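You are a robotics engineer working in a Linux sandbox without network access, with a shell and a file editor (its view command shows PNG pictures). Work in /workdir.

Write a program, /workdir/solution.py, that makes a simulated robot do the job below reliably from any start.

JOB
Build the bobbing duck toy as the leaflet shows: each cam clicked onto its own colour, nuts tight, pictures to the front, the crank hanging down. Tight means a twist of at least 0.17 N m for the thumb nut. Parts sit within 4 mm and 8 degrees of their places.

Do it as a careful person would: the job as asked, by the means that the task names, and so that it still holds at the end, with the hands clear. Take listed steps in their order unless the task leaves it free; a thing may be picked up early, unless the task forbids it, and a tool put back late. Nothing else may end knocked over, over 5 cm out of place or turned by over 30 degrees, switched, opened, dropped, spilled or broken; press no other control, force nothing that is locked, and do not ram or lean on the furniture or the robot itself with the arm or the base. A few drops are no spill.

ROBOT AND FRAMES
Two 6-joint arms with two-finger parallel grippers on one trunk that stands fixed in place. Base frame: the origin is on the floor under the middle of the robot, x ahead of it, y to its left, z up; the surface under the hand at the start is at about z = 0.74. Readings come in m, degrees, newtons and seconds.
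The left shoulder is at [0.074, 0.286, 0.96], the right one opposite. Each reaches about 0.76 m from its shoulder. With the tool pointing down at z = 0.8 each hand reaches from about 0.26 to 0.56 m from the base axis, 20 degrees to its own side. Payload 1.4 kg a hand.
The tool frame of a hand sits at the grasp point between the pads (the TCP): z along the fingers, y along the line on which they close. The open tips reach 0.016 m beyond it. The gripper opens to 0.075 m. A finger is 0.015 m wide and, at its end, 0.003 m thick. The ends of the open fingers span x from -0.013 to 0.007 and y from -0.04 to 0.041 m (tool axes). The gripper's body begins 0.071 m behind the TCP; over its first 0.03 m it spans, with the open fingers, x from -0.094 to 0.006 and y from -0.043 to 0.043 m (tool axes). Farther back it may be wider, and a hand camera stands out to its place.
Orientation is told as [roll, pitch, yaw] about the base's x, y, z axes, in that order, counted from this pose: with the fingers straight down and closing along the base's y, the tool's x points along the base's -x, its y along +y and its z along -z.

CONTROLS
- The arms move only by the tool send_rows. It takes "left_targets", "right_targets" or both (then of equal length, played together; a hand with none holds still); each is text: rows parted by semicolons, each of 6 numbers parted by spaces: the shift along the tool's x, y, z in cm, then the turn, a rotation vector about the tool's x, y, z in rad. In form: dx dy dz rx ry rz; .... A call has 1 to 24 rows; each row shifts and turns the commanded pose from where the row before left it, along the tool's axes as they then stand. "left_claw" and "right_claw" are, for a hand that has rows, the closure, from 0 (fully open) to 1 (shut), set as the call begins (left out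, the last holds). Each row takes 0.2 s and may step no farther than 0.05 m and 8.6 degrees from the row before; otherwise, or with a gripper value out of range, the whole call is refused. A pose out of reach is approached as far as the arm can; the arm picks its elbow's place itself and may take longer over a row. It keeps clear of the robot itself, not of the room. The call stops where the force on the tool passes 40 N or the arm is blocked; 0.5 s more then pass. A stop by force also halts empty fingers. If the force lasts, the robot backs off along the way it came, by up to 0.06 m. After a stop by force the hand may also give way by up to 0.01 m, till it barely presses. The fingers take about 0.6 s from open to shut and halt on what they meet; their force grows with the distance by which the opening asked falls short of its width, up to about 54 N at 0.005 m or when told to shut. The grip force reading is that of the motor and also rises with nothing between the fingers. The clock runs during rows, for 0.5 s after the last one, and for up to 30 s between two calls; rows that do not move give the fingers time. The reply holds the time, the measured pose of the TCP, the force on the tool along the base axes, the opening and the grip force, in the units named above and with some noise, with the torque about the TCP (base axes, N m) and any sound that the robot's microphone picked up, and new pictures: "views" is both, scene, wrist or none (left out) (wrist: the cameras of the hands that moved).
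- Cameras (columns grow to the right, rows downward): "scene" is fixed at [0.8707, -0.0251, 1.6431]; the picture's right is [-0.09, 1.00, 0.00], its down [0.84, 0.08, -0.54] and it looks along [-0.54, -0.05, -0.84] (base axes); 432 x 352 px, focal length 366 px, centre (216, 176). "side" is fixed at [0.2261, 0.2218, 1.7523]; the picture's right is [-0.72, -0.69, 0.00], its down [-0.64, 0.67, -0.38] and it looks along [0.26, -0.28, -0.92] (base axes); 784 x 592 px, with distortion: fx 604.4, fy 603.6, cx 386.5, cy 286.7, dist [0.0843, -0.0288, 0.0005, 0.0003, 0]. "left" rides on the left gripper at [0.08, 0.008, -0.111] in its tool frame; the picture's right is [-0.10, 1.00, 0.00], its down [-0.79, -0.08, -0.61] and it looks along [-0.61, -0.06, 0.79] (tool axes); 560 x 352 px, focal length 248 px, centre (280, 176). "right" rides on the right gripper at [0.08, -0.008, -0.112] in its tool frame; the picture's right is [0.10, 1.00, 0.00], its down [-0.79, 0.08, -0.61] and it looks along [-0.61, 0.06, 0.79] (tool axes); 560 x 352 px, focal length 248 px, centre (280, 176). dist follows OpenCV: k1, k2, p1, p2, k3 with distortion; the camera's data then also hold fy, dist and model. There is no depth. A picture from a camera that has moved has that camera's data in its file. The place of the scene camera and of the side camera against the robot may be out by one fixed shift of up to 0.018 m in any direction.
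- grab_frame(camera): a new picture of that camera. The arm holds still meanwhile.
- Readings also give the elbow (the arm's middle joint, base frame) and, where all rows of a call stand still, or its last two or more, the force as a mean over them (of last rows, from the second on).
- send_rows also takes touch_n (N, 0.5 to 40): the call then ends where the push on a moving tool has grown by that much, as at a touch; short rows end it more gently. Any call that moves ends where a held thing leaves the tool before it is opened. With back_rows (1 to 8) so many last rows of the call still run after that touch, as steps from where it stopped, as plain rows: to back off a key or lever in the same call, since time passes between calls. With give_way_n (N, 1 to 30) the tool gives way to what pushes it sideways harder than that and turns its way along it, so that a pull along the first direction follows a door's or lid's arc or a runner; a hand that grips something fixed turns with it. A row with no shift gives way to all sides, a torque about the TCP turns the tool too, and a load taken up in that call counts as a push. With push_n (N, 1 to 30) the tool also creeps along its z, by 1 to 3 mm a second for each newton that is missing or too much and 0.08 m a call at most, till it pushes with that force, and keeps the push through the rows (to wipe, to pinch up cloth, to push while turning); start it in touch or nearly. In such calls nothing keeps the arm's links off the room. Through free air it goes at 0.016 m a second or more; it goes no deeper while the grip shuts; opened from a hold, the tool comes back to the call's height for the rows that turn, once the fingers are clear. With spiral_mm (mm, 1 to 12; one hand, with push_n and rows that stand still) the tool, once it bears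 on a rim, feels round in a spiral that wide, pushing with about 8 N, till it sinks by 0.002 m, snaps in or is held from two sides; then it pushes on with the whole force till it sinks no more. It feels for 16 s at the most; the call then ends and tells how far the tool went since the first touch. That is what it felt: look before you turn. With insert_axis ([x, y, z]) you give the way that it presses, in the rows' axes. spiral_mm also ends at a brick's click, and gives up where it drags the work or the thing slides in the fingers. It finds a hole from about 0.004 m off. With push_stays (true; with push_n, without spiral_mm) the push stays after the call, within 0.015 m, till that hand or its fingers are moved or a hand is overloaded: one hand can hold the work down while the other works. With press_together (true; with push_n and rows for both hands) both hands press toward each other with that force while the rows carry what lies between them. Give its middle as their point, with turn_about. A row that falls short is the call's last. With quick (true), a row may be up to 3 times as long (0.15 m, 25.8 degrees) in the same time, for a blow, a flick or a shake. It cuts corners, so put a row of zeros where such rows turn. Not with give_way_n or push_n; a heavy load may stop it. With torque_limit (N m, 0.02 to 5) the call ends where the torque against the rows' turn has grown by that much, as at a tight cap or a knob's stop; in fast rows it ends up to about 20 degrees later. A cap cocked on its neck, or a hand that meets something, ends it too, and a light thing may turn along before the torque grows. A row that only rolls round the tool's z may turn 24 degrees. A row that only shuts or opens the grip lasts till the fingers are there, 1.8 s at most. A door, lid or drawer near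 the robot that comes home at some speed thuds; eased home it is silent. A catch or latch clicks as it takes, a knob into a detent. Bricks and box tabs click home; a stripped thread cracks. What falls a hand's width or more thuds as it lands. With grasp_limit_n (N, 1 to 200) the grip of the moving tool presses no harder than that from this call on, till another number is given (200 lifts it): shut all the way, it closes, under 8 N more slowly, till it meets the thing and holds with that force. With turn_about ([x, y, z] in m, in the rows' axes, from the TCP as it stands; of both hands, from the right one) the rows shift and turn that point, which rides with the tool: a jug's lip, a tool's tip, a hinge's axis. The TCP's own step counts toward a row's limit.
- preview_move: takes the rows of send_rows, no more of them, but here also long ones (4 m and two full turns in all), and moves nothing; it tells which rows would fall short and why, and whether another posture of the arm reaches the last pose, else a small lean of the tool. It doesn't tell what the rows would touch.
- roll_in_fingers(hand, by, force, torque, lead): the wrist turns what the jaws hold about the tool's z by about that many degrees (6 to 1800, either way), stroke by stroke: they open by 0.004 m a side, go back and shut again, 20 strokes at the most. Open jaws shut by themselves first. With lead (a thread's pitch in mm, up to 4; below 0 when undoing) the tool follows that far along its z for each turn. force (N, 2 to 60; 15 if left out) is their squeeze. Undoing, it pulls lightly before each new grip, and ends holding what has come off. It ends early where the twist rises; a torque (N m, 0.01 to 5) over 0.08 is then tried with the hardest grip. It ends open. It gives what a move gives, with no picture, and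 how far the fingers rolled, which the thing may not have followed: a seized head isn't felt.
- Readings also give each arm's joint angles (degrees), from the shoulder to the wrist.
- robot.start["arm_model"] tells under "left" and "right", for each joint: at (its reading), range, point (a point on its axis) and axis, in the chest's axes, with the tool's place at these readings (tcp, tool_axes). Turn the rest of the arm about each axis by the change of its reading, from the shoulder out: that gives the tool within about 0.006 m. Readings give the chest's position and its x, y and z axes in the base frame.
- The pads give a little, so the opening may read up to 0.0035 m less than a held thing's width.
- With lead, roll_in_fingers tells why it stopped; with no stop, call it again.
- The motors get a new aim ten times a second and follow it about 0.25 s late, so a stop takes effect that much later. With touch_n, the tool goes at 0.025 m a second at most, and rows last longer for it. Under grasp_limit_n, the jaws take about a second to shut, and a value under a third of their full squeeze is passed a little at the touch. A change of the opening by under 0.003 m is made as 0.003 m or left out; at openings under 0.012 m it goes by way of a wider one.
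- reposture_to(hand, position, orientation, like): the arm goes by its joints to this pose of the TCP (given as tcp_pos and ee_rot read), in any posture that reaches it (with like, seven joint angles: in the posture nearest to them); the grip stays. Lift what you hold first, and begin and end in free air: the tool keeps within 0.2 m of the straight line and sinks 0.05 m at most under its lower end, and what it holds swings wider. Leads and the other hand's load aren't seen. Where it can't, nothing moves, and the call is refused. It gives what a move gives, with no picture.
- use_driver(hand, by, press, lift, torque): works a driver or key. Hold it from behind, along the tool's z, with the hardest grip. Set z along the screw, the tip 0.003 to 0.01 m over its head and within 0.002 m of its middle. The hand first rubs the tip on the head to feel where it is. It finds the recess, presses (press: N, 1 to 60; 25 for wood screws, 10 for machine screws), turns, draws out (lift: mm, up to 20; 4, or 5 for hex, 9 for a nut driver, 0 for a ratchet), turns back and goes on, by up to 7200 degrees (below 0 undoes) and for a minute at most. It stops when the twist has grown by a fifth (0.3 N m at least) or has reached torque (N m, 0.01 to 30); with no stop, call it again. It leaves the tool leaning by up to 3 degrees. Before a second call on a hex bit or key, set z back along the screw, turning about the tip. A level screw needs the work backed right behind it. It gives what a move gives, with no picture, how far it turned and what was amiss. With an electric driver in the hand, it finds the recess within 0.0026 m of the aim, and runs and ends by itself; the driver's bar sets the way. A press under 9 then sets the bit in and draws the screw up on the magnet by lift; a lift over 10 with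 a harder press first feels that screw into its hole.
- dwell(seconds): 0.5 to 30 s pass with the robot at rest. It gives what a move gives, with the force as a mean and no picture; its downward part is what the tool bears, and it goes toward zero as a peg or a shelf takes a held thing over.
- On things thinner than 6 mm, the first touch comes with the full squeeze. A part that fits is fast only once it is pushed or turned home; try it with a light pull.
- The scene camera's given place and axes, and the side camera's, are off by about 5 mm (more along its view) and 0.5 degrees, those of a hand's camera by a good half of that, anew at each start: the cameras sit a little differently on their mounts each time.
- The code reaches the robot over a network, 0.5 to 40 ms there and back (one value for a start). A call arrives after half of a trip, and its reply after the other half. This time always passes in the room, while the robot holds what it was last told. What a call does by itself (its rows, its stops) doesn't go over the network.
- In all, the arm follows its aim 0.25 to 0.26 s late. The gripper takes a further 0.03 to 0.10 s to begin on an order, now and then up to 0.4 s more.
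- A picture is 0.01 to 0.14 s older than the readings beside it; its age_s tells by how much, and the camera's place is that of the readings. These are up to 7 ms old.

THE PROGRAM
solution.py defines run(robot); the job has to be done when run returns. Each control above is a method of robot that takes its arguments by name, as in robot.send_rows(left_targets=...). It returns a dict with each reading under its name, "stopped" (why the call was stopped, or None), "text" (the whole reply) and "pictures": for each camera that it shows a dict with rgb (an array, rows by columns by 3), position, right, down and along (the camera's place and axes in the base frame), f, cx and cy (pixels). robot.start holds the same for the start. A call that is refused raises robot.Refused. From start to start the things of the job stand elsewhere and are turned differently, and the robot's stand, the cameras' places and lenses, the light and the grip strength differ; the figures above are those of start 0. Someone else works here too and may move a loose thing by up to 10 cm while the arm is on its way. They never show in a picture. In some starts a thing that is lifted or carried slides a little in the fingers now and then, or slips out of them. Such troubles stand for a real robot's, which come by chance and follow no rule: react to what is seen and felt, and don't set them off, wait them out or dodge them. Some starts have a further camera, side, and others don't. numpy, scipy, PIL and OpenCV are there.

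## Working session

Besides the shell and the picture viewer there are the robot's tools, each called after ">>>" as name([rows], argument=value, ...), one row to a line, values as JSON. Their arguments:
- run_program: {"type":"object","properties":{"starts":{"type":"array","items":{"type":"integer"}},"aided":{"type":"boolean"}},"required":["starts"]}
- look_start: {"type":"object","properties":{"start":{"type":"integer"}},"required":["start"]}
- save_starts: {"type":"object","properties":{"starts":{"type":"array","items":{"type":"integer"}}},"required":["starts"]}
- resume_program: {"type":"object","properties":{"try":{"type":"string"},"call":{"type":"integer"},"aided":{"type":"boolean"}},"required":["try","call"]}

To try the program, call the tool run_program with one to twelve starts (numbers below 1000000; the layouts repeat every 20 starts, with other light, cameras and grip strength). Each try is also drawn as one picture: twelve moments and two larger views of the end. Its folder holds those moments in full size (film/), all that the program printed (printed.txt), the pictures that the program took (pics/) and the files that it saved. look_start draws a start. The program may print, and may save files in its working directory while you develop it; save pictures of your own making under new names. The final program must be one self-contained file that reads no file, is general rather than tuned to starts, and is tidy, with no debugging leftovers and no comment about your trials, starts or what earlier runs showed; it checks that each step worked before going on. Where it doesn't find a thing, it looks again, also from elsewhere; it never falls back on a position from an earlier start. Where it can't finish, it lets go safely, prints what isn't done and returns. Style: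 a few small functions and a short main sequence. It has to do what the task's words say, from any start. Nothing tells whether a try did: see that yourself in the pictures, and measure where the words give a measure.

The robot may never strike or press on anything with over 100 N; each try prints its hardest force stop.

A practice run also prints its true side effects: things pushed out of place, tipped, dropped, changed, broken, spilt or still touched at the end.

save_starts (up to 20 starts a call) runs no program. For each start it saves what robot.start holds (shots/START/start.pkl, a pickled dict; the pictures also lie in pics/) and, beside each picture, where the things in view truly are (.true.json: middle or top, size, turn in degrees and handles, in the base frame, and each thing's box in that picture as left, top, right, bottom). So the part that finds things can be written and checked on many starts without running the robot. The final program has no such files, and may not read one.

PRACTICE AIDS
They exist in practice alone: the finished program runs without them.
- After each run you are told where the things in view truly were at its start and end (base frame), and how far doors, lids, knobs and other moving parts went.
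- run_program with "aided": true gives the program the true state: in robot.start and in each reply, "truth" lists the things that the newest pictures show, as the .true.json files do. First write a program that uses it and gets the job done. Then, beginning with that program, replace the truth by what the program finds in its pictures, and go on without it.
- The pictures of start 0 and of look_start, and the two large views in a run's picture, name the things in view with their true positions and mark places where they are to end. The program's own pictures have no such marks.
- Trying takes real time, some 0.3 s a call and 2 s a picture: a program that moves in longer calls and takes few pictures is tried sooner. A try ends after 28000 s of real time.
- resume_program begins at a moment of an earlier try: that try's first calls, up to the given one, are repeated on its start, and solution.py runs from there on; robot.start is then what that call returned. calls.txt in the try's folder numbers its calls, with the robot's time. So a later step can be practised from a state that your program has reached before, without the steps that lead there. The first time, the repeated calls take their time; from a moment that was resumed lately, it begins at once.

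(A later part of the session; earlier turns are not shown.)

```bash
cd /workdir; cat src/50_planning.py src/60_bench.py src/65_plans.py
```

```text
# ------------------------------------------------------------------ planning

MAP_CORNER, MAP_SIZE = np.array([-400, -600]), (800, 1200)
MARGINS = (0, 1, 2, 3, 5, 7, 10, 14)
ROOMY = MARGINS[-1]
WAYS_OUT = [Z] + [turn(Z, heading) @ turn(Y, lean) @ Z for lean in (25, 50) for heading in range(0, 360, 45)]


@functools.lru_cache(maxsize=None)
def gripper_cloud(opening):
    fingers = [cloud_of(FINGERS[side]) + side * opening / 2 * Y for side in FINGERS]
    return np.concatenate(fingers + [PALM.cloud(7), WRIST.cloud(9)])


def upward_faces(bodies):
    """The faces that look up, from the lowest to the highest: height, outline on the map and paint."""
    faces = []
    for body in bodies:
        corners = apply(body.pose, body.shape.corners)
        for i in np.flatnonzero(body.shape.normals @ body.pose[2, :3] > 0.05):
            loop = corners[body.shape.loops[i][0]]
            outline = np.round((loop[:, :2] - MAP_CORNER)[:, ::-1] * 16).astype(np.int32)
            faces.append((loop[:, 2].max(), outline, body.shape.paints[i]))
    return sorted(faces, key=lambda face: face[0])


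class Relief:
    """The height of whatever stands on the table, to keep a hand that comes from above clear of it."""

    def __init__(self, bodies):
        heights = np.full(MAP_SIZE, TABLE_TOP, np.float32)
        for height, outline, _ in upward_faces(bodies):
            cv2.fillPoly(heights, [outline], float(height), shift=4)
        self.layers = {margin: cv2.dilate(heights, cv2.getStructuringElement(cv2.MORPH_ELLIPSE, (2 * margin + 1,) * 2))
                       + margin for margin in MARGINS}

    def free_spots(self):
        """The middles of the widest free patches of the mat."""
        x, y = np.indices(MAP_SIZE) + MAP_CORNER[:, None, None]
        room = cv2.distanceTransform((self.layers[0] <= 0).astype(np.uint8), cv2.DIST_L2, 5)
        room *= (MAT_X[0] + 35 < x) & (x < MAT_X[1] - 35) & (MAT_Y[0] + 35 < y) & (y < MAT_Y[1] - 35)
        for _ in range(8):
            widest = room.argmax()
            yield x.flat[widest], y.flat[widest]
            room *= np.hypot(x - x.flat[widest], y - y.flat[widest]) > 80

    def cells(self, points):
        return np.ravel_multi_index(np.round(points[:, :2] - MAP_CORNER).astype(int).T, MAP_SIZE, mode="clip")

    def shortfall(self, points, margin):
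        """How much higher the points would have to be to keep that margin."""
        return (self.layers[margin].take(self.cells(points)) - points[:, 2]).max()

    def clearance(self, points):
        if points[:, 2].min() < 0.6:
            return -1
        cells = self.cells(points)
        return max(itertools.takewhile(lambda margin: (self.layers[margin].take(cells) <= points[:, 2]).all(), MARGINS), default=-1)
# --------------------------------------------------------------------- bench

ON_THE_MAT = covariance((1.5, 1.5, 0.1), (0.05, 0.05, 0.6))
RESTING = covariance((1.5, 1.5, 0.1), (0.25, 0.25, 3))
DISTURBED = covariance((5, 5, 1.5), (4, 4, 10))
HELD = covariance((0.5, 0.25, 0.5), (0.4, 0.8, 0.4))
ROLLED = covariance(0, (0, 1.5, 0))
SLIPPED = covariance((3, 0.3, 3), (0.7, 8, 0.7))
SETTLED = covariance(0.6, (1.5, 2, 1))
SLACK = {"deck": covariance((0.6, 0.6, 0.1), (0.05, 0.2, 0.3)), "nut": covariance((0.5, 0.5, 1.5), (1, 1, 5)),
         "rod": about(pose(28 * Z), covariance(0.3, 2)), "duck": about(pose(-38 * Z), covariance(0.4, 2))}
LEANING = about(pose(7 * Z), covariance((0.3, 0.3, 0.1), 1.5))
LOST = covariance(8, (3.5, 3.5, 2))


def greenness(rgb):
    rgb = np.asarray(rgb, np.float32)
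    return np.clip(np.log((rgb[..., 1] + 10) / (rgb[..., 0] + 10)) / 0.2, -1, 1)


def upper_hull(heights):
    """The lowest curve that bends only downwards and lies over all the heights."""
    index = np.arange(len(heights))
    hull = np.array(heights, float)
    for i, j in itertools.combinations(index, 2):
        hull[i:j + 1] = np.maximum(hull[i:j + 1], np.interp(index[i:j + 1], (i, j), (heights[i], heights[j])))
    return hull


class Bench:
    """The two hands and what is known of the things before them."""

    def __init__(self, robot):
        self.calibration = Calibration()
        self.hands = [Hand(robot, side, self.calibration) for side in SIDE]
        self.mat = Body("mat", Shape().box(np.mean(MAT_X), 0, np.ptp(MAT_X), np.ptp(MAT_Y), TABLE_TOP, 0, "mat"), np.eye(4))
        self.racks = Body("racks", racks_shape(), np.eye(4))
        self.leaflet = Body("leaflet", Shape().box(300, 0, 180, 500, 0, 80, "card").box(315, 0, 150, 500, 80, 320, "card"), np.eye(4))
        self.base = Body("base", base_shape(), np.eye(4))
        self.parts = kit_parts(self.base)

    def bodies(self):
        return [self.mat, self.racks, self.base] + [part for part in self.parts if part.pose is not None]

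    def relief(self, *without):
        shelf = Body("shelf", shelf_shape(), inverse(self.calibration.kit))
        return Relief([body for body in self.bodies() + [self.leaflet, shelf] if body not in without])

    def mounted(self):
        return [part for part in self.parts if part.mounted]

    def holder(self, part):
        return next((hand for hand in self.hands if hand.held is part), None)

    def riders(self, body):
        return [rider for part in self.mounted() if part.parent is body for rider in (part, *self.riders(part))]

    def move(self, body, place):
        change = place @ inverse(body.pose)
        for mover in (body, *self.riders(body)):
            mover.pose = change @ mover.pose

    def shaft_angle(self, shaft):
        return np.degrees(rotvec(inverse(self.base.pose) @ shaft.pose)[1])

    def turn_shaft(self, shaft, degrees):
        self.move(shaft, pose(shaft.pose[:3, 3], self.base.pose[:3, :3] @ turn(Y, degrees)))

    # Looking

    def photo(self, hand):
        hand.send([hand.aim], views="wrist")
        return Photo(hand.reply["pictures"][hand.side], hand.tool() @ hand.mount)

    def fit_mount(self, hand, photo):
        """Finds from the fingers in a photo how the camera sits on the hand."""
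        gripper = hand.bodies()
        before, guess = photo.pose, Guess(photo, hand.mount_spread)
        if View(photo, self.bodies() + gripper).fit([guess], gripper[1:], 0.6, 3):
            hand.mount, hand.mount_spread = hand.mount @ inverse(before) @ photo.pose, guess.doubt * 4
        photo.pose = hand.tool() @ hand.mount

    def landmarks(self, view):
        """What tells where the toy stands: its base, with the deck where little of the base shows."""
        for bodies in ([self.base], [self.base] + [part for part in self.mounted() if part.kind == "deck"]):
            if view.shows(bodies, 45):
                return bodies
        return []

    def orient(self, hand, photo, lost=False):
        """Finds from a photo where the hand and the toy are, searching ever more widely."""
        gripper = hand.bodies()
        view = View(photo, self.bodies() + gripper)
        riders, toy = [photo, *gripper[1:]] + ([hand.held] if hand.held else []), self.landmarks(view)
        near = self.calibration.tool_spread(hand.side, hand.joints)
        far = about(pose(hand.tool()[2, 3] * Z), LOST)
        for tool_spread, base_spread, tries in ((near, ON_THE_MAT, 2), (near, 100 * ON_THE_MAT, 4), (far, ON_THE_MAT, 12))[2 * lost:]:
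            guesses = [Guess(gripper[0], tool_spread, riders), Guess(self.base, base_spread, self.mounted())]
            if view.fit(guesses if toy else guesses[:1], [self.mat, self.racks, *toy], 0.72, tries):
                self.calibration.update(hand.side, hand.joints, gripper[0].pose, guesses[0].doubt)
                return view
        raise Trouble(f"the {hand.side} camera does not make out the kit")

    def look(self, hand):
        view = self.orient(hand, self.photo(hand))
        if hand.held:
            self.check_grasp(hand, view)
        return view

    def check_grasp(self, hand, view):
        """Finds the held part between the fingers, where it may have slid."""
        part, pads = hand.held, hand.first_grasp @ pose(PAD)
        part.pose = kept = hand.tool() @ inverse(hand.first_grasp)
        guess = Guess(part, about(pads, HELD) + ROLLED * (part.kind in ("cam", "shaft", "deck")))
        if view.shows([part], 15) and not (view.fit([guess], [part], 0.6) and guess.surprise() < 6):
            part.pose, least = kept, np.clip(view.share(part) + 0.1, 0.6, 0.7)
            if not view.fit([Guess(part, about(pads, SLIPPED))], [part], least, 8) and likeness(view.drawing, part) < 0.7:
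                self.find_grasp(hand, view)
            if view.apart(part, kept) > 2.5:
                hand.grasp = hand.first_grasp = inverse(part.pose) @ hand.tool()
                raise Trouble(f"the {part.name} has slid in the fingers")
            part.pose = kept
        hand.grasp = inverse(part.pose) @ hand.tool()

    def find_grasp(self, hand, view):
        """Finds a part that has swung round between the pads."""
        part, best = hand.held, (0, None)
        for angle in range(0, 360, 15):
            grasp = hand.first_grasp @ tilted(PAD, angle)
            part.pose = hand.tool() @ inverse(grasp)
            if view.fit([Guess(part, about(grasp @ pose(PAD), 2 * SLIPPED))], [part], 0.55, 2):
                best = max(best, (view.share(part) + 0.3 * likeness(view.drawing, part), part.pose), key=lambda pair: pair[0])
        if best[0] < 0.75:
            raise Trouble(f"the {part.name} is not seen between the fingers")
        part.pose = best[1]

    def confirm(self, view, part, *spreads):
        """Fits a part to a view, over a wider spread if that does clearly better; false if it is not about there."""
        least = 0.6
        for spread in spreads or (LEANING if part.kind == "rod" and not part.is_loose() else level(part, RESTING), level(part, DISTURBED)):
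            guess = Guess(part, spread, self.riders(part))
            before = guess.state()
            if least < 0.9 and view.fit([guess], [part], least, 3) and likeness(view.drawing, part) > 0.4:
                least = view.share(part) + 0.12
            else:
                guess.restore(before)
        return least > 0.6

    def centre(self, part):
        self.move(part, part.parent.pose @ part.homes()[0])

    def find_in_play(self, view, part):
        """Finds a mounted part within its play about where it belongs."""
        before = part.pose
        self.centre(part)
        found = view.fit([Guess(part, SLACK[part.kind], self.riders(part))], [part], 0.55, 3)
        if not found:
            self.move(part, before)
        return found

    def find_turn(self, view, shaft):
        """Finds how far the shaft has turned in its bearings, by the edges that turn with it."""
        angles, scores = np.arange(-42, 43, 3), []
        for angle in angles:
            self.turn_shaft(shaft, angle)
            view.redraw()
            sets = [Edges(view.drawing, body, 1, 1.5) for body in (shaft, *self.riders(shaft))]
            response = np.concatenate([edges.response[np.abs(edges.slopes(shaft.pose)[:, 4]) > 3, 2] for edges in sets])
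            scores.append((response / (response + 15) - 0.3).sum() - abs(angle) / 20)
        weights = np.exp((scores - np.max(scores)) / 1.5) * (np.abs(angles - angles[np.argmax(scores)]) < 7)
        angle = np.average(angles, weights=weights)
        self.turn_shaft(shaft, angle)
        return angle

    def find_shaft(self, view, shaft):
        self.confirm(view, shaft, covariance((0.4, 0.8, 0.1), (0.05, 5, 0.2)))
        self.find_turn(view, shaft)
        self.confirm(view, shaft, covariance((0.3, 0.6, 0.1), (0.05, 2, 0.2)))

    def search(self, view, part, least=0.65):
        """Looks all over a view for a part; what lay where it was thought to be is forgotten if it is found."""
        before = part.pose
        view.bodies = [body for body in view.bodies if body is not part]
        view.redraw()
        candidates = [place for matches in sightings(view.drawing, part) for _, place in matches]
        candidates += [] if part.rack is None else [part.rack]
        candidates += [part.home()] if part.parent in (self.base, *self.mounted()) else []
        view.bodies.append(part)
        found = []
        for part.pose in candidates:
            if view.fit([Guess(part, level(part, 4 * RESTING))], [part], least) and likeness(view.drawing, part) > 0.5:
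                found.append((view.share(part) + 0.3 * face_likeness(view.drawing, part) + 0.05 * (part.pose[2, 2] > 0.9), part.pose))
        part.pose = max(found, key=lambda pair: pair[0])[1] if found else before
        view.bodies = [body for body in view.bodies if body.pose is not None]
        view.redraw()
        return bool(found)

    def match_mat(self, hand, photo):
        """Moves a photo's pose over the table to where the green of the mat matches best."""
        cell = 4
        spots = np.moveaxis(np.mgrid[-400:400:cell, -600:600:cell, 0:1], 0, -1)[:, :, 0]
        pixels = photo.project(spots)
        seen = (apply(inverse(photo.pose), spots)[..., 2] > NEAR) & (np.abs(pixels - photo.centre) < photo.centre).all(-1)
        ground = greenness(photo.colours(pixels)) * seen * (Drawing(photo, hand.bodies()).face_at(pixels) == 0)
        plan = np.full(MAP_SIZE, -1, np.float32)
        for _, outline, paint in upward_faces(self.bodies()):
            cv2.fillPoly(plan, [outline], float(greenness(PAINTS[paint])), shift=4)
        plan = plan[::cell, ::cell]
        plan[np.abs(spots[..., 0] + 10) > 200] = plan[np.abs(spots[..., 1]) > 430] = 0
        padded = np.pad(ground.astype(np.float32), 60)
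        matches = []
        for yaw in range(-30, 31, 2):
            turned = cv2.warpAffine(plan, cv2.getRotationMatrix2D((150, 100), yaw, 1), plan.shape[::-1])
            _, score, _, (j, i) = cv2.minMaxLoc(cv2.matchTemplate(padded, turned, cv2.TM_CCORR))
            matches.append((score, (i - 60) * cell, (j - 60) * cell, yaw))
        _, x, y, yaw = max(matches)
        return pose((x, y, 0), turn(Z, yaw))

    def find_kit(self, hand):
        """Finds the kit in this hand's camera, from one place after another."""
        for x, y in ((320, 150), (300, 60), (340, 250), (280, 200)):
            place = pose((x, y * SIDE[hand.side], 950), turn(Y, -8) @ POINTING_DOWN)
            hand.follow(joint_steps(hand.joints, joints_for(hand.side, place)))
            photo = self.photo(hand)
            self.fit_mount(hand, photo)
            tool = inverse(self.match_mat(hand, photo)) @ hand.tool()
            self.calibration.update(hand.side, hand.joints, tool, self.calibration.tool_spread(hand.side, hand.joints) * 0.9)
            photo.pose = hand.tool() @ hand.mount
            with contextlib.suppress(Trouble):
                return self.orient(hand, photo, lost=True)
        raise Trouble("the kit was not found")

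    # Moving

    def way_out(self, hand, tool, relief):
        """The nearest pose with room all round, along a straight way that never gets tighter."""
        points = apply(tool, hand.cloud())
        first = relief.clearance(points)
        best, shift = (first, 0), np.zeros(3)
        for direction in WAYS_OUT:
            room = first
            for distance in range(5, 200, 5):
                cost = distance * (1 if direction is Z else 1.6)
                before, room = room, relief.clearance(points + distance * direction)
                if (ROOMY, -cost) <= best or room < before or hand.leeway(shifted(tool, distance * direction)) < -1:
                    break
                if (room, -cost) > best:
                    best, shift = (room, -cost), distance * direction
        return shifted(tool, shift)

    def way_over(self, hand, start, end, relief):
        """Joint angles that lead up from the start, over everything in between, and down to the end."""
        route = [start] + joint_steps(start, end, 1.5)
        lifts = np.zeros(len(route))
        for _ in range(6):
            path = [raised(hand.side, joints, lift) for joints, lift in zip(route, lifts)]
            short = [relief.shortfall(apply(self.calibration.tool(hand.side, joints), hand.cloud()), ROOMY) for joints in path]
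            if max(short) < 1:
                break
            lifts = upper_hull(lifts + np.maximum(short, 0))
        rise, sink = ([raised(hand.side, route[k], lift) for lift in np.arange(0, lifts[k], 15)] for k in (0, -1))
        return rise + path + sink[::-1], (len(rise), len(rise) + len(path) - 1)

    def travel(self, hand, joints, relief):
        """Moves out of where the hand is, and over everything to the joint angles."""
        out = self.way_out(hand, hand.tool(), relief)
        leaving = [hand.joints] + [hand.joints_at(tool) for tool in between(hand.tool(), out, 8)]
        path, corners = self.way_over(hand, leaving[-1], joints, relief)
        corners = [len(leaving) + i for i in (0, *corners)]
        hand.sag = hand.sag / 2
        if not hand.follow(thinned(hand.side, leaving + path, corners)):
            raise Trouble(f"the {hand.side} arm was stopped: {hand.reply['stopped'] or 'out of reach'}")

    def come_near(self, hand, target):
        """Brings a hand to the nearest roomy place by a target, and tells where that lies from the target."""
        for other in self.hands:
            if other is not hand:
                self.park(other)
        relief = self.relief(hand.held)
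        roomy = self.way_out(hand, target, relief)
        self.travel(hand, hand.joints_at(roomy), relief)
        return (roomy - target)[:3, 3]

    def park(self, hand):
        rest = joints_for(hand.side, pose((300, 420 * SIDE[hand.side], 990), turn(Y, -10) @ POINTING_DOWN))
        if np.abs(hand.joints - rest).max() > 0.1:
            self.travel(hand, rest, self.relief(hand.held))
# --------------------------------------------------------------------- plans

PARTING = 5.0
ANGLES = range(0, 360, 5)
LEANS = (0, 1, -1, 2, -2)
SLACKS = (0, 1, 2.5)


def opening_for(width):
    return min(width + 14, 66)


class Place:
    """Where a part is to be put: a pose that rides on a body, and how far the part slides in there."""

    def __init__(self, body, offset, depth, merit=1.0):
        self.body, self.offset, self.depth, self.merit = body, offset, depth, merit

    def pose(self, height=0.0, aside=(0, 0)):
        return self.body.pose @ pose((*aside, height)) @ self.offset

    def height(self, part):
        return (inverse(self.body.pose) @ part.pose)[2, 3] - self.offset[2, 3]


def goals(part):
    """Where a part is let go: cards before the toy are only set in, leaning away from it, and nuts on their thread."""
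    if part.kind in ("bulrush", "frog"):
        return [Place(part.parent, part.goal @ pose(height * Z) @ tilted(-TAB * Z, -lean), TAB - height, merit)
                for height, lean, merit in ((6, 3, 1.0), (8, 7, 0.8), (10, 10, 0.5))]
    short = THREAD * (part.kind == "nut")
    return [Place(part.parent, shifted(home, short * Z), part.depth - short) for home in part.homes()]


class Plan:
    """One move of a part: the hand, its pose on the part, how wide it shuts and opens, the place, and if that is the goal."""

    def __init__(self, hand, grasp, width, opening, place, last):
        self.hand, self.grasp, self.width, self.opening, self.place, self.last = hand, grasp, width, opening, place, last


def rings(part, grips):
    """For each grip and either way round: a grasp to turn about its closing line, width, opening, cost and merit."""
    for (rank, (point, closing, width)), sign in itertools.product(enumerate(grips + part.makeshift), (1, -1)):
        across = sign * np.array(closing, float)
        along = (across * across[2] - Z) / np.linalg.norm(across * across[2] - Z)
        pads = pose(point, np.c_[np.cross(across, along), across, along])
        x, y, z = apply(inverse(pads), cloud_of(part.shape)).T
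        opening = opening_for(max(width, 2 * np.abs(y[np.hypot(x, z) < 25]).max()))
        yield pads @ pose(-PAD), width, opening, 2 * min(rank, 3) * (part.kind != "nut"), 1 if rank < len(grips) else 0.3


class Planner:
    """Rates all the ways in which either hand can hold a part, and finds a way for it to its goal."""

    def __init__(self, bench, part, grips=None):
        self.bench, self.part, self.holder, self.slack = bench, part, bench.holder(part), 0
        self.surroundings = bench.relief(part, bench.mat)
        grasps = [(grasp @ tilted(PAD, angle) @ pose(-shallow * Z), width, opening, cost + 1.5 * shallow, merit)
                  for grasp, width, opening, cost, merit in rings(part, grips or part.grips)
                  for shallow in (0, 3.5) for angle in ANGLES]
        if self.holder:
            width = self.holder.held_width + 1
            merit = min(grasps, key=lambda grasp: abs(grasp[1] - width))[-1]
            grasps[:0] = [(self.holder.grasp @ tilted(PAD, angle), width, opening_for(width), 0, merit) for angle in ANGLES]
        self.grasps, self.widths, self.openings, self.costs, self.merits = (np.array(column) for column in zip(*grasps))

    def rate(self, place, openings, rise, least_room=1, most_lean=63):
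        """For each hand and grasp, how much reach and room there is with the part in a pose: from nought to one."""
        tools = place @ self.grasps
        leeway = np.min([[hand.leeway(shifted(tools, lift * Z)) for hand in self.bench.hands] for lift in (0, rise)], axis=0)
        lean = np.degrees(np.arccos(-tools[:, 2, 2].clip(-1, 1)))
        possible = (leeway > -self.slack) & (lean < most_lean)
        room, least_room = np.zeros(possible.shape), max(least_room - self.slack, 0)
        for i in np.flatnonzero(possible.any(0)):
            points = gripper_cloud(round(openings[i]))
            room[:, i] = self.surroundings.clearance(apply(tools[i], points))
            if room[0, i] >= least_room and (self.bench.calibration.kit @ tools[i])[0, 3] < SHELF_FRONT + 200:
                possible[:, i] &= [hand.allowed(tools[i], points, self.slack) for hand in self.bench.hands]
        rating = 20 + leeway.clip(-3, 8) + 7.5 * np.sqrt(room.clip(0, 5) / 5) + 0.15 * room - 0.06 * lean - self.costs
        return rating / 38 * self.merits * (possible & (room >= least_room))

    def rate_taking(self, place, least_room=1):
        return self.rate(place, self.openings, 25, least_room)

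    def rate_putting(self, place):
        if not place.depth:
            return self.rate(place.pose(), self.widths + PARTING, 8, 3)
        rating = self.rate(place.pose(), self.widths + PARTING, place.depth + 8, most_lean=35 if self.part.kind == "cam" else 63)
        for tilt in (-20, -10, 10) if self.part.kind == "cam" else ():
            entering = place.body.pose @ pose(rotation=turn(Y, tilt)) @ pose((place.depth - 10) * Z) @ place.offset
            rating *= np.where(self.rate(entering, self.widths, 15) > 0, 1, 0.6)
        return rating * place.merit * (self.merits == 1)

    def rate_dropping(self, place):
        """As for putting, but a stout part may also be let go leaning a little: ratings for each of its leans."""
        ratings = self.rate_putting(place).reshape(2, -1, len(ANGLES))
        leans = LEANS if self.part.kind in ("cam", "duck", "nut") else LEANS[:1]
        return np.array([np.roll(ratings, -steps, 2).reshape(2, -1) * 0.7 ** abs(steps) for steps in leans])

    def leaning(self, place, hand, i):
        """A place on the mat, leaning as far as a grasp needs it to."""
        level = i - i % len(ANGLES) + (i + LEANS[self.rate_dropping(place)[:, hand, i].argmax()]) % len(ANGLES)
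        offset = place.offset @ self.grasps[level] @ inverse(self.grasps[i])
        return Place(place.body, shifted(offset, -apply(offset, self.part.shape.corners)[:, 2].min() * Z), 0)

    def mat_stops(self):
        """The places on the mat where the part could be put down squarely, and no less upright than it is."""
        rests = [rest for rest in resting_poses(self.part) if abs(rest[2, 2] - round(rest[2, 2])) < 0.01 < rest[2, 2] - self.part.pose[2, 2] + 0.7]
        for spot, rest, yaw in itertools.product(self.surroundings.free_spots(), rests, range(0, 360, 30)):
            place = Place(self.bench.mat, pose((*spot, 0), turn(Z, yaw)) @ rest, 0)
            if self.surroundings.clearance(apply(place.pose(), cloud_of(self.part.shape)) * (1, 1, 0) + 14 * Z) >= ROOMY:
                yield place

    def stops(self):
        """Where the part could be taken anew: a cheek in the other one's slot; what came in a rack on the mat only if need be."""
        twins = [twin for twin in self.bench.parts if twin.kind == self.part.kind == "cheek" and twin is not self.part]
        places = [place for twin in twins if not twin.mounted for place in goals(twin)]
        places += self.mat_stops() if self.part.is_loose() or self.slack == SLACKS[-1] else []
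        return [(place, self.rate_taking(place.pose(), 3), self.rate_dropping(place).max(0)) for place in places]

    def rate_starting(self):
        """How well each hand can have the part in each grasp to begin with, for each of its symmetries."""
        if self.holder:
            starts = np.zeros((1, 2, len(self.grasps)))
            starts[0, self.bench.hands.index(self.holder), 0] = 1
            return starts
        poses = np.array([self.part.pose @ symmetry for symmetry in self.part.symmetries])
        starts = np.array([self.rate_taking(place) for place in poses])
        for tool in self.part.vain_tries:
            alike = np.einsum("snij,ij->sn", (poses[:, None] @ self.grasps)[..., :3, :3], tool[:3, :3]) > 2.7
            starts *= np.where(alike, 0.5, 1)[:, None]
        return starts

    def first_move(self):
        """The first move of the shortest way to the goal, if there is one."""
        starts, ends, stops = self.rate_starting(), [(place, self.rate_putting(place)) for place in goals(self.part)], None
        for count in range(5):
            if count:
                stops = stops or self.stops()
                onward = np.max([rating for _, rating in ends], axis=0)
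                ends = [(place, putting * (taking * onward).max()) for place, taking, putting in stops] or ends
            ratings = np.array([starts.max(0) * rating for _, rating in ends])
            if ratings.max() > 0:
                end, hand, i = np.unravel_index(ratings.argmax(), ratings.shape)
                self.part.pose = self.part.pose @ self.part.symmetries[starts[:, hand, i].argmax()]
                place = ends[end][0] if ends[end][0].depth else self.leaning(ends[end][0], hand, i)
                return Plan(self.bench.hands[hand], self.grasps[i], self.widths[i], self.openings[i], place, count == 0)
        return None

    def plan(self):
        """Makes do with ever less room and reach until there is a way."""
        for self.slack in SLACKS:
            if plan := self.first_move():
                return plan
        raise Trouble(f"no way was found to carry the {self.part.name}")
```

```bash
cd /workdir; cat src/70_handling.py src/75_fastening.py src/90_main.py
```

```text
# ------------------------------------------------------------------ handling

HOVER, HOME = 2.5, 1.8
PECKS = np.array([(0, 0), (0, 0), (1.3, 0), (-1.3, 0), (0, 0.9), (0, -0.9), (2.6, 0), (-2.6, 0), (0, 0), (1.3, 1.3), (-1.3, -1.3),
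                  (1.3, -1.3), (-1.3, 1.3), (3.9, 0), (-3.9, 0), (0, 2), (0, -2)])
ENTRIES = {"shaft": 8, "cam": 6.5, **dict.fromkeys(CARDS, 4)}
PUSHES = {"cam": (3, 6), "nut": (4,), "cheek": (8, 15, 22), "duck": (4, 8, 15), **dict.fromkeys(CARDS, (2,))}


def approach(bench, hand, target, watch, gap):
    """Comes to within a gap of a target, which may shift with each look."""
    way = bench.come_near(hand, target())
    length = np.linalg.norm(way)
    watch(bench.look(hand))
    hand.settle(shifted(target(), way), within=2.5, tries=3)
    for left in [length / 2] * int(length > 50) + [min(gap, length)]:
        hand.line(shifted(target(), way * left / max(length, 1)), 8)
        watch(bench.look(hand))


def close_in(hand, target):
    """Settles the open fingers round something that they are to grip."""
    hand.settle(target, within=1.1, tries=3)
    if np.linalg.norm(hand.miss(target, PAD)[0]) > 3.5:
        raise Trouble(f"the {hand.side} hand did not get to its grip")


def grip(bench, part, plan):
    """Shuts the fingers on a part, having made sure, where it is in sight, that it lies as it was thought to."""
    hand = plan.hand

    def watch(view):
        if part.mounted:
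            bench.find_in_play(view, part)
        elif view.shows([part], 25):
            if not bench.confirm(view, part):
                if not bench.search(view, part):
                    part.lose(plan.grasp)
                raise Trouble(f"the {part.name} is not where it was")
            if part.is_loose() and view.share(part) < 0.85 and bench.search(view, part, view.share(part) + 0.1):
                raise Trouble(f"the {part.name} lies otherwise than it seemed to")

    hand.set_opening(plan.opening)
    approach(bench, hand, lambda: part.pose @ plan.grasp, watch, 5)
    hand.line(part.pose @ plan.grasp, 3)
    close_in(hand, part.pose @ plan.grasp)
    hand.set_opening(0)
    if not max(plan.width - 4.5, 0.3) < hand.width < plan.width + 2:
        hand.set_opening(plan.opening)
        part.lose(plan.grasp)
        raise Trouble(f"the {part.name} was missed")
    hand.hold(part, plan.grasp)


def take(bench, part, plan):
    grip(bench, part, plan)
    plan.hand.line(shifted(plan.hand.tool(), 22 * Z), 5)


def press(hand, place, force, rocking=(0, 0, 0)):
    """Pushes the held part on its way into a place, and tells how far it still has to go."""
    part, tip = hand.held, inverse(hand.grasp)[:3, 3]
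    way = -place.body.pose[:3, 2]
    target = pose(part.pose[:3, 3] + way * np.clip(place.height(part), 0, 8), place.pose()[:3, :3])
    hand.push(nudged(target, np.r_[0, 0, 0, np.radians(rocking)]) @ hand.grasp, force * way, tip)
    return place.height(part)


def within_reach(hand, place, relief):
    """Whether the hand has reach and room to lower its part into a place."""
    tools = [place.pose(height) @ hand.grasp for height in (place.depth + HOVER, max(place.depth - 12, 0))]
    return all(hand.leeway(tool) > 0 and relief.clearance(apply(tool, gripper_cloud(round(hand.width)))) > 0 for tool in tools)


def tilted_seat(bench, hand, place):
    """A cam's seat as the cam comes at it: tilted, so that one foot finds the side of the seat first."""
    relief, angle = bench.relief(hand.held), bench.shaft_angle(place.body)
    tilts = np.array([10, -10, -16, 16, 22, 28]) * (-1 if angle > -8 else 1)
    for tilt in (*tilts, -angle):
        offset = pose(rotation=turn(Y, tilt)) @ pose(-(0.5 * np.sign(tilt) + 0.087 * tilt) * X)
        seat = Place(Body("seat", None, place.body.pose @ offset), place.offset, place.depth)
        if within_reach(hand, seat, relief):
            break
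    return seat


def hook_on(bench, hand, seat, place, aside):
    """Lowers a tilted cam until both feet are past the top of its seat, and rights it as far as the hand can."""
    hand.line(seat.pose(place.depth - 9.4, aside) @ hand.grasp, 0.8)
    if seat.height(hand.held) > place.depth - 4:
        return False
    relief = bench.relief(hand.held)
    for angle in np.linspace(bench.shaft_angle(place.body), bench.shaft_angle(seat.body), 5):
        bench.turn_shaft(place.body, angle)
        if within_reach(hand, place, relief):
            break
    hand.line(place.pose(place.depth - 12.4, aside) @ hand.grasp, 1.2)
    return True


def slide_in(hand, place, aside):
    """Lowers the held part from over its place, and pushes it home if it has entered."""
    part = hand.held
    entered = max(place.depth - ENTRIES.get(part.kind, 5.5), HOME)
    if place.height(part) > entered:
        hand.line(place.pose(entered - 2, aside) @ hand.grasp, 3)
    if place.height(part) > entered and press(hand, place, 2) > entered:
        return not place.depth
    height, before = place.height(part), np.inf
    while height > HOME and before - height > 4:
        hand.line(place.pose(max(height - 14, -3), aside) @ hand.grasp, 3)
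        height, before = place.height(part), height
    for force in PUSHES.get(part.kind, (4, 8)):
        for rocking in ((0, 0, 0), (0, 1.5, 0), (0, -1.5, 0), (1.5, 0, 0), (-1.5, 0, 0)):
            if press(hand, place, force, rocking) < HOME:
                return True
    return part.kind in CARDS


def put(bench, hand, place):
    """Brings the held part to a place and into it, feeling round for the way in."""
    onto_shaft = hand.held.kind == "cam" and place.depth > 0

    def watch(view):
        if onto_shaft:
            bench.find_shaft(view, place.body)
        elif isinstance(place.body, Part):
            bench.find_in_play(view, place.body)

    def entry():
        return tilted_seat(bench, hand, place) if onto_shaft else place

    def over(aside=(0, 0)):
        return entry().pose(place.depth + HOVER + 0.6 * onto_shaft, aside) @ hand.grasp

    approach(bench, hand, over, watch, 1)
    across = (inverse(place.body.pose) @ hand.tool())[:2, 1]
    for peck in PECKS @ [(across[1], -across[0]), across] / np.linalg.norm(across):
        aside = peck * ((0.2, 0.6) if onto_shaft else 1)
        hand.settle(over(aside), inverse(hand.grasp)[:3, 3])
        if (not onto_shaft or hook_on(bench, hand, entry(), place, aside)) and slide_in(hand, place, aside):
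            return
        hand.line(shifted(hand.tool(), hand.held.pose[:3, 2] * (place.depth + HOVER + 1.5 - place.height(hand.held))), 3)
        watch(bench.look(hand))
    raise Trouble(f"the {hand.held.name} does not go in")


def let_go(bench, hand):
    """Opens the fingers and draws back."""
    hand.relax()
    hand.held = None
    hand.set_opening(hand.width + 1 + PARTING)
    hand.line(bench.way_out(hand, hand.tool(), bench.relief()), 6)
# ----------------------------------------------------------------- fastening

SNUG, TIGHT = 0.2, 0.34
FREE_RUN = 360 * (THREAD - 1)
HANDLE = (0, -135, -22)
DUCK_MIDDLE, DUCK_AIM = (0, 0, 16), (2.0, 0)


def snap_on(bench, hand, place):
    """Turns the crank down by the held cam, and presses the cam until it clicks."""
    cam = hand.held
    bench.turn_shaft(place.body, 0)
    hand.line(place.pose(min(place.height(cam), 0)) @ hand.grasp, 3)
    for force in (14, 19, 24, 29, 34):
        if "snap" not in hand.heard:
            press(hand, place, force)
    if "snap" not in hand.heard:
        hand.line(place.pose(place.depth + 6) @ hand.grasp, 3)
        if place.height(cam) > 3:
            raise Trouble(f"the {cam.name} did not click")
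    hand.grasp, cam.tight = inverse(place.pose()) @ hand.tool(), True


def straighten(bench, hand, place, aside=DUCK_AIM):
    """Stands a rod upright and square in its hole by the duck that sits on it."""
    bench.centre(place.body)
    hand.line(place.pose(place.height(hand.held) - 1, place.body.pose[:2, :2].T @ aside) @ hand.grasp, 2)


def duck_offset(bench, duck):
    """How far a duck has leant away from its place, within the play of its rod."""
    bench.centre(duck.parent)
    for view in close_views(bench, duck):
        if view.shows([duck], 50) and bench.find_in_play(view, duck):
            return apply(inverse(bench.base.pose @ duck.goal) @ duck.pose, DUCK_MIDDLE)[:2]
    raise Trouble(f"the {duck.name} is not seen in its place")


def true_up(bench, duck):
    """Straightens a duck again for as long as it leans too far."""
    for attempt in range(3):
        offset = duck_offset(bench, duck)
        duck.tight = np.linalg.norm(offset) < 2.8 + 0.4 * attempt
        if duck.tight:
            return
        plan = Planner(bench, duck).plan()
        if plan.last and attempt < 2:
            grip(bench, duck, plan)
            straighten(bench, plan.hand, plan.place, np.clip(-0.4 * offset, -2, 2))
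            let_go(bench, plan.hand)
    raise Trouble(f"the {duck.name} leans")


def on_thread(bench, nut):
    return bench.base.pose @ nut.goal @ pose(max(THREAD - nut.turned / 360, 0) * Z)


def on_nut(bench, nut, heading):
    """The hand's pose on a nut: it leans so that the wrist stays over the stud."""
    return on_thread(bench, nut) @ pose(11 * Z, turn(Z, heading) @ turn(Y, -15) @ POINTING_DOWN) @ pose(-PAD)


def sweep(bench, hand, nut):
    """A long clockwise run of headings through which a hand can turn a nut, from one pair of flats to another."""
    for leeway in (5, 3, 1):
        runs = itertools.groupby(range(270, -270, -5), lambda heading: hand.leeway(on_nut(bench, nut, heading)) > leeway)
        longest = max((list(headings) for reached, headings in runs if reached), key=len, default=[0])
        if len(longest) > 24:
            break
    return longest[:(len(longest) - 1) // 6 * 6 + 1]


def stroke(bench, hand, nut, headings):
    """Turns the gripped nut, in ever shorter steps as it comes down; true once it is tight."""
    stiff = 0
    while headings:
        count = 1 if stiff else 3 if nut.turned > FREE_RUN else 14
        steps, headings = headings[:count], headings[count:]
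        nut.turned += 5 * len(steps)
        hand.follow([hand.joints_at(on_nut(bench, nut, heading)) for heading in steps], 7 if count > 3 else 14)
        stiff = (stiff + 1) * (hand.twist > SNUG)
        if hand.twist > TIGHT + 0.06 * (stiff < 2) or stiff > 6:
            return True
    return False


def tighten(bench, nut):
    """Runs a nut down its stud, stroke by stroke, until it is tight. Bearing down keeps the base from turning."""
    hand = max(bench.hands, key=lambda hand: len(sweep(bench, hand, nut)) * (2 + SIDE[hand.side] * np.sign(nut.goal[1, 3])))
    first, *headings = sweep(bench, hand, nut)
    if not headings:
        raise Trouble(f"the {nut.name} is out of reach")
    hand.set_opening(opening_for(NUT_WIDTH))
    approach(bench, hand, lambda: on_nut(bench, nut, first), lambda view: None, 5)
    for _ in range(round(1.5 * 360 * THREAD / 5 / len(headings))):
        close_in(hand, on_nut(bench, nut, first))
        hand.set_opening(0)
        gripped = abs(hand.width - NUT_WIDTH) < 4
        nut.tight = gripped and stroke(bench, hand, nut, headings)
        nut.pose = on_thread(bench, nut)
        hand.relax()
        hand.set_opening(opening_for(NUT_WIDTH))
        if nut.tight or not gripped:
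            break
        hand.follow([hand.joints_at(on_nut(bench, nut, heading)) for heading in [first, *headings][-4::-3]], quick=True)
        bench.look(hand)
    hand.line(bench.way_out(hand, hand.tool(), bench.relief()), 6)
    if not nut.tight:
        raise Trouble(f"the {nut.name} is not tight")


def crank_angle(bench, shaft):
    """How far the crank is from hanging straight down, as seen from beside the toy."""
    for view in views(bench, [apply(shaft.pose, HANDLE)], (70, 40, 100, 0), (25, 10, 40), (10, 0, 90)):
        if view.shows([shaft], 30):
            bench.find_shaft(view, shaft)
            return bench.shaft_angle(shaft)
    raise Trouble("the crank is not in sight")


def set_crank(bench, shaft, angle):
    """Shuts the fingers slowly on the crank's handle, where it is to be."""
    def hanging():
        return pose(shaft.pose[:3, 3], bench.base.pose[:3, :3] @ turn(Y, angle))

    planner = Planner(bench, shaft, [(HANDLE, X, 30)])
    for planner.slack in SLACKS:
        ratings = planner.rate_taking(hanging())
        if ratings.max() > 0:
            break
    else:
        raise Trouble("the crank is out of reach")
    side, i = np.unravel_index(ratings.argmax(), ratings.shape)
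    hand, grasp = bench.hands[side], planner.grasps[i]
    hand.set_opening(planner.openings[i])
    approach(bench, hand, lambda: hanging() @ grasp, lambda view: None, 5)
    hand.line(hanging() @ grasp, 3)
    hand.settle(hanging() @ grasp, within=0.6)
    for opening in (30, 21, 13):
        hand.set_opening(opening)
    bench.turn_shaft(shaft, 0)
    let_go(bench, hand)


def hang_crank(bench, shaft, within):
    """Sets the crank until it hangs down within some degrees, allowing each time for what it fell short by."""
    angle, aim = crank_angle(bench, shaft), 0
    for _ in range(4):
        if abs(angle) > within:
            set_crank(bench, shaft, aim)
            angle = crank_angle(bench, shaft)
            aim = np.clip(aim - 0.7 * angle, -8, 8)
    if abs(angle) > 7:
        raise Trouble("the crank does not hang straight down")
# ------------------------------------------------------------- main sequence

SURVEY = [(x, side * y, 0) for side in (-1, 1)
          for x, y in ((-140, 270), (-50, 270), (-140, 170), (-140, 340), (-60, 350), (0, 120), (-100, 20), (10, 0), (60, 270))]
FAILURES = (Trouble, np.linalg.LinAlgError)


def views(bench, points, headings=(0,), leans=(5, 25), offset=(50, 0, 130)):
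    """Views of one point after another, each by the nearer hand that reaches over it."""
    for point, heading in itertools.product(points, headings):
        across = apply(bench.calibration.kit, point)[1]
        for lean, hand in itertools.product(leans, sorted(bench.hands, key=lambda hand: -SIDE[hand.side] * across)):
            tool = pose(point, turn(Z, heading) @ turn(Y, -lean)) @ pose(offset, POINTING_DOWN)
            if hand.leeway(tool) > 0 and hand.allowed(tool, hand.cloud()) and not hand.held:
                bench.come_near(hand, tool)
                yield bench.look(hand)
                break


def close_views(bench, part):
    """Views of a part from the front, and from either side of that."""
    return views(bench, [apply(part.pose, part.middle)], (0, 40, -40), (25, 10, 40), (10, 0, 90))


def find(bench, parts):
    """Looks for parts where they were last seen, and then all over the mat."""
    hints = [part.last_seen * (1, 1, 0) for part in parts if part.last_seen is not None]
    for view in itertools.chain(views(bench, hints, (0, 60, -60)), views(bench, SURVEY)):
        for part in sorted(parts, key=lambda part: part.kind == "nut"):
            if part.pose is None:
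                bench.search(view, part)
        if all(part.pose is not None for part in parts):
            return True
    return False


def looks_at(bench, hand, part):
    """Views of a part that was let go: from where the hand is, unless it would see a card edge on, and from other sides."""
    return itertools.chain([] if part.kind in CARDS else [bench.look(hand)], close_views(bench, part))


def check_put_down(bench, hand, part, place):
    part.pose = place.pose() if place.depth else settled(part)
    if not any(bench.confirm(view, part, level(part, 2 * RESTING), level(part, DISTURBED)) for view in looks_at(bench, hand, part)):
        part.lose()


def check_mounted(bench, hand, part):
    """Counts a part as mounted if a view bears that out; otherwise it is where it was last seen, or lost."""
    part.mounted, astray = True, None
    part.pose = part.pose if part.kind == "nut" else part.home()
    for view in looks_at(bench, hand, part):
        if part.kind == "cam":
            bench.find_shaft(view, part.parent)
        expected = part.pose
        if bench.confirm(view, part, SLACK.get(part.kind, SETTLED), level(part, DISTURBED)):
            if part.is_home():
                part.pose = part.pose if part.kind in ("shaft", "nut") else expected
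                return
            part.pose, astray = expected, part.pose
    part.lose()
    part.pose = astray


def carry(bench, part):
    """Moves a part into its place, or to a spot from which it can be taken there."""
    if part.pose is None:
        if not find(bench, [part]):
            raise Trouble(f"the {part.name} was not found")
        part.mounted = part.is_home() and (part.tight or part.kind != "cam")
        if part.mounted:
            return
    if part.parent in bench.parts and part.kind != "cam":
        bench.centre(part.parent)
    plan = Planner(bench, part).plan()
    hand, place = plan.hand, plan.place
    if not hand.held:
        take(bench, part, plan)
    put(bench, hand, place)
    if plan.last and part.kind == "cam":
        snap_on(bench, hand, place)
    if plan.last and part.kind == "duck":
        straighten(bench, hand, place)
    let_go(bench, hand)
    if plan.last:
        check_mounted(bench, hand, part)
    else:
        check_put_down(bench, hand, part, place)


def persevere(robot, step, done, tries):
    """Repeats a step, each time from what is known by then, until it is done."""
    for _ in range(tries):
        try:
            step()
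        except (*FAILURES, robot.Refused) as trouble:
            print(f"Trying again: {trouble}.")
        else:
            if done():
                return True
    return False


def get_bearings(bench):
    left, right = bench.hands
    for hand, other in ((left, right), (right, left)):
        bench.park(other)
        bench.find_kit(hand)
    find(bench, [part for part in bench.parts if part.pose is None])


def clear_hands(bench):
    for hand in bench.hands:
        if hand.held:
            (let_go if hand.held.mounted else set_down)(bench, hand)
        bench.park(hand)


def set_down(bench, hand):
    """Lowers what a hand holds onto a free spot of the mat, however it hangs, and lets it go."""
    part, relief = hand.held, bench.relief(hand.held)
    points = apply(hand.tool(), hand.cloud())
    shifts = [np.r_[spot, 1] - np.r_[part.pose[:2, 3], points[:, 2].min()] for spot in relief.free_spots()]
    shift = max(shifts, key=lambda shift: (hand.leeway(shifted(hand.tool(), shift)) > 0, relief.clearance(points + shift + 14 * Z)))
    target = shifted(hand.tool(), shift)
    bench.come_near(hand, target)
    hand.line(target, 4, touch_n=8)
    let_go(bench, hand)
    part.lose()


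def run(robot):
    bench = Bench(robot)
    shaft = next(part for part in bench.parts if part.kind == "shaft")
    going = persevere(robot, lambda: get_bearings(bench), lambda: True, 3)
    for part in bench.parts:
        if going and part.kind == "deck":
            persevere(robot, lambda: hang_crank(bench, shaft, 3), lambda: True, 2)
        going = going and persevere(robot, lambda: carry(bench, part), lambda: part.mounted, 10)
        if part.kind == "nut":
            going = going and persevere(robot, lambda: tighten(bench, part), lambda: part.tight, 3)
    hanging = going and persevere(robot, lambda: hang_crank(bench, shaft, 5), lambda: True, 2)
    for duck in (part for part in bench.parts if going and part.kind == "duck"):
        persevere(robot, lambda: true_up(bench, duck) if duck.mounted else carry(bench, duck), lambda: duck.tight, 3)
    persevere(robot, lambda: clear_hands(bench), lambda: True, 3)
    undone = [part.name for part in bench.parts if not part.mounted or part.kind == "nut" and not part.tight] + ["the hanging crank"] * (not hanging)
    print("Not done: " + ", ".join(undone) if undone else "The toy is built.")
```

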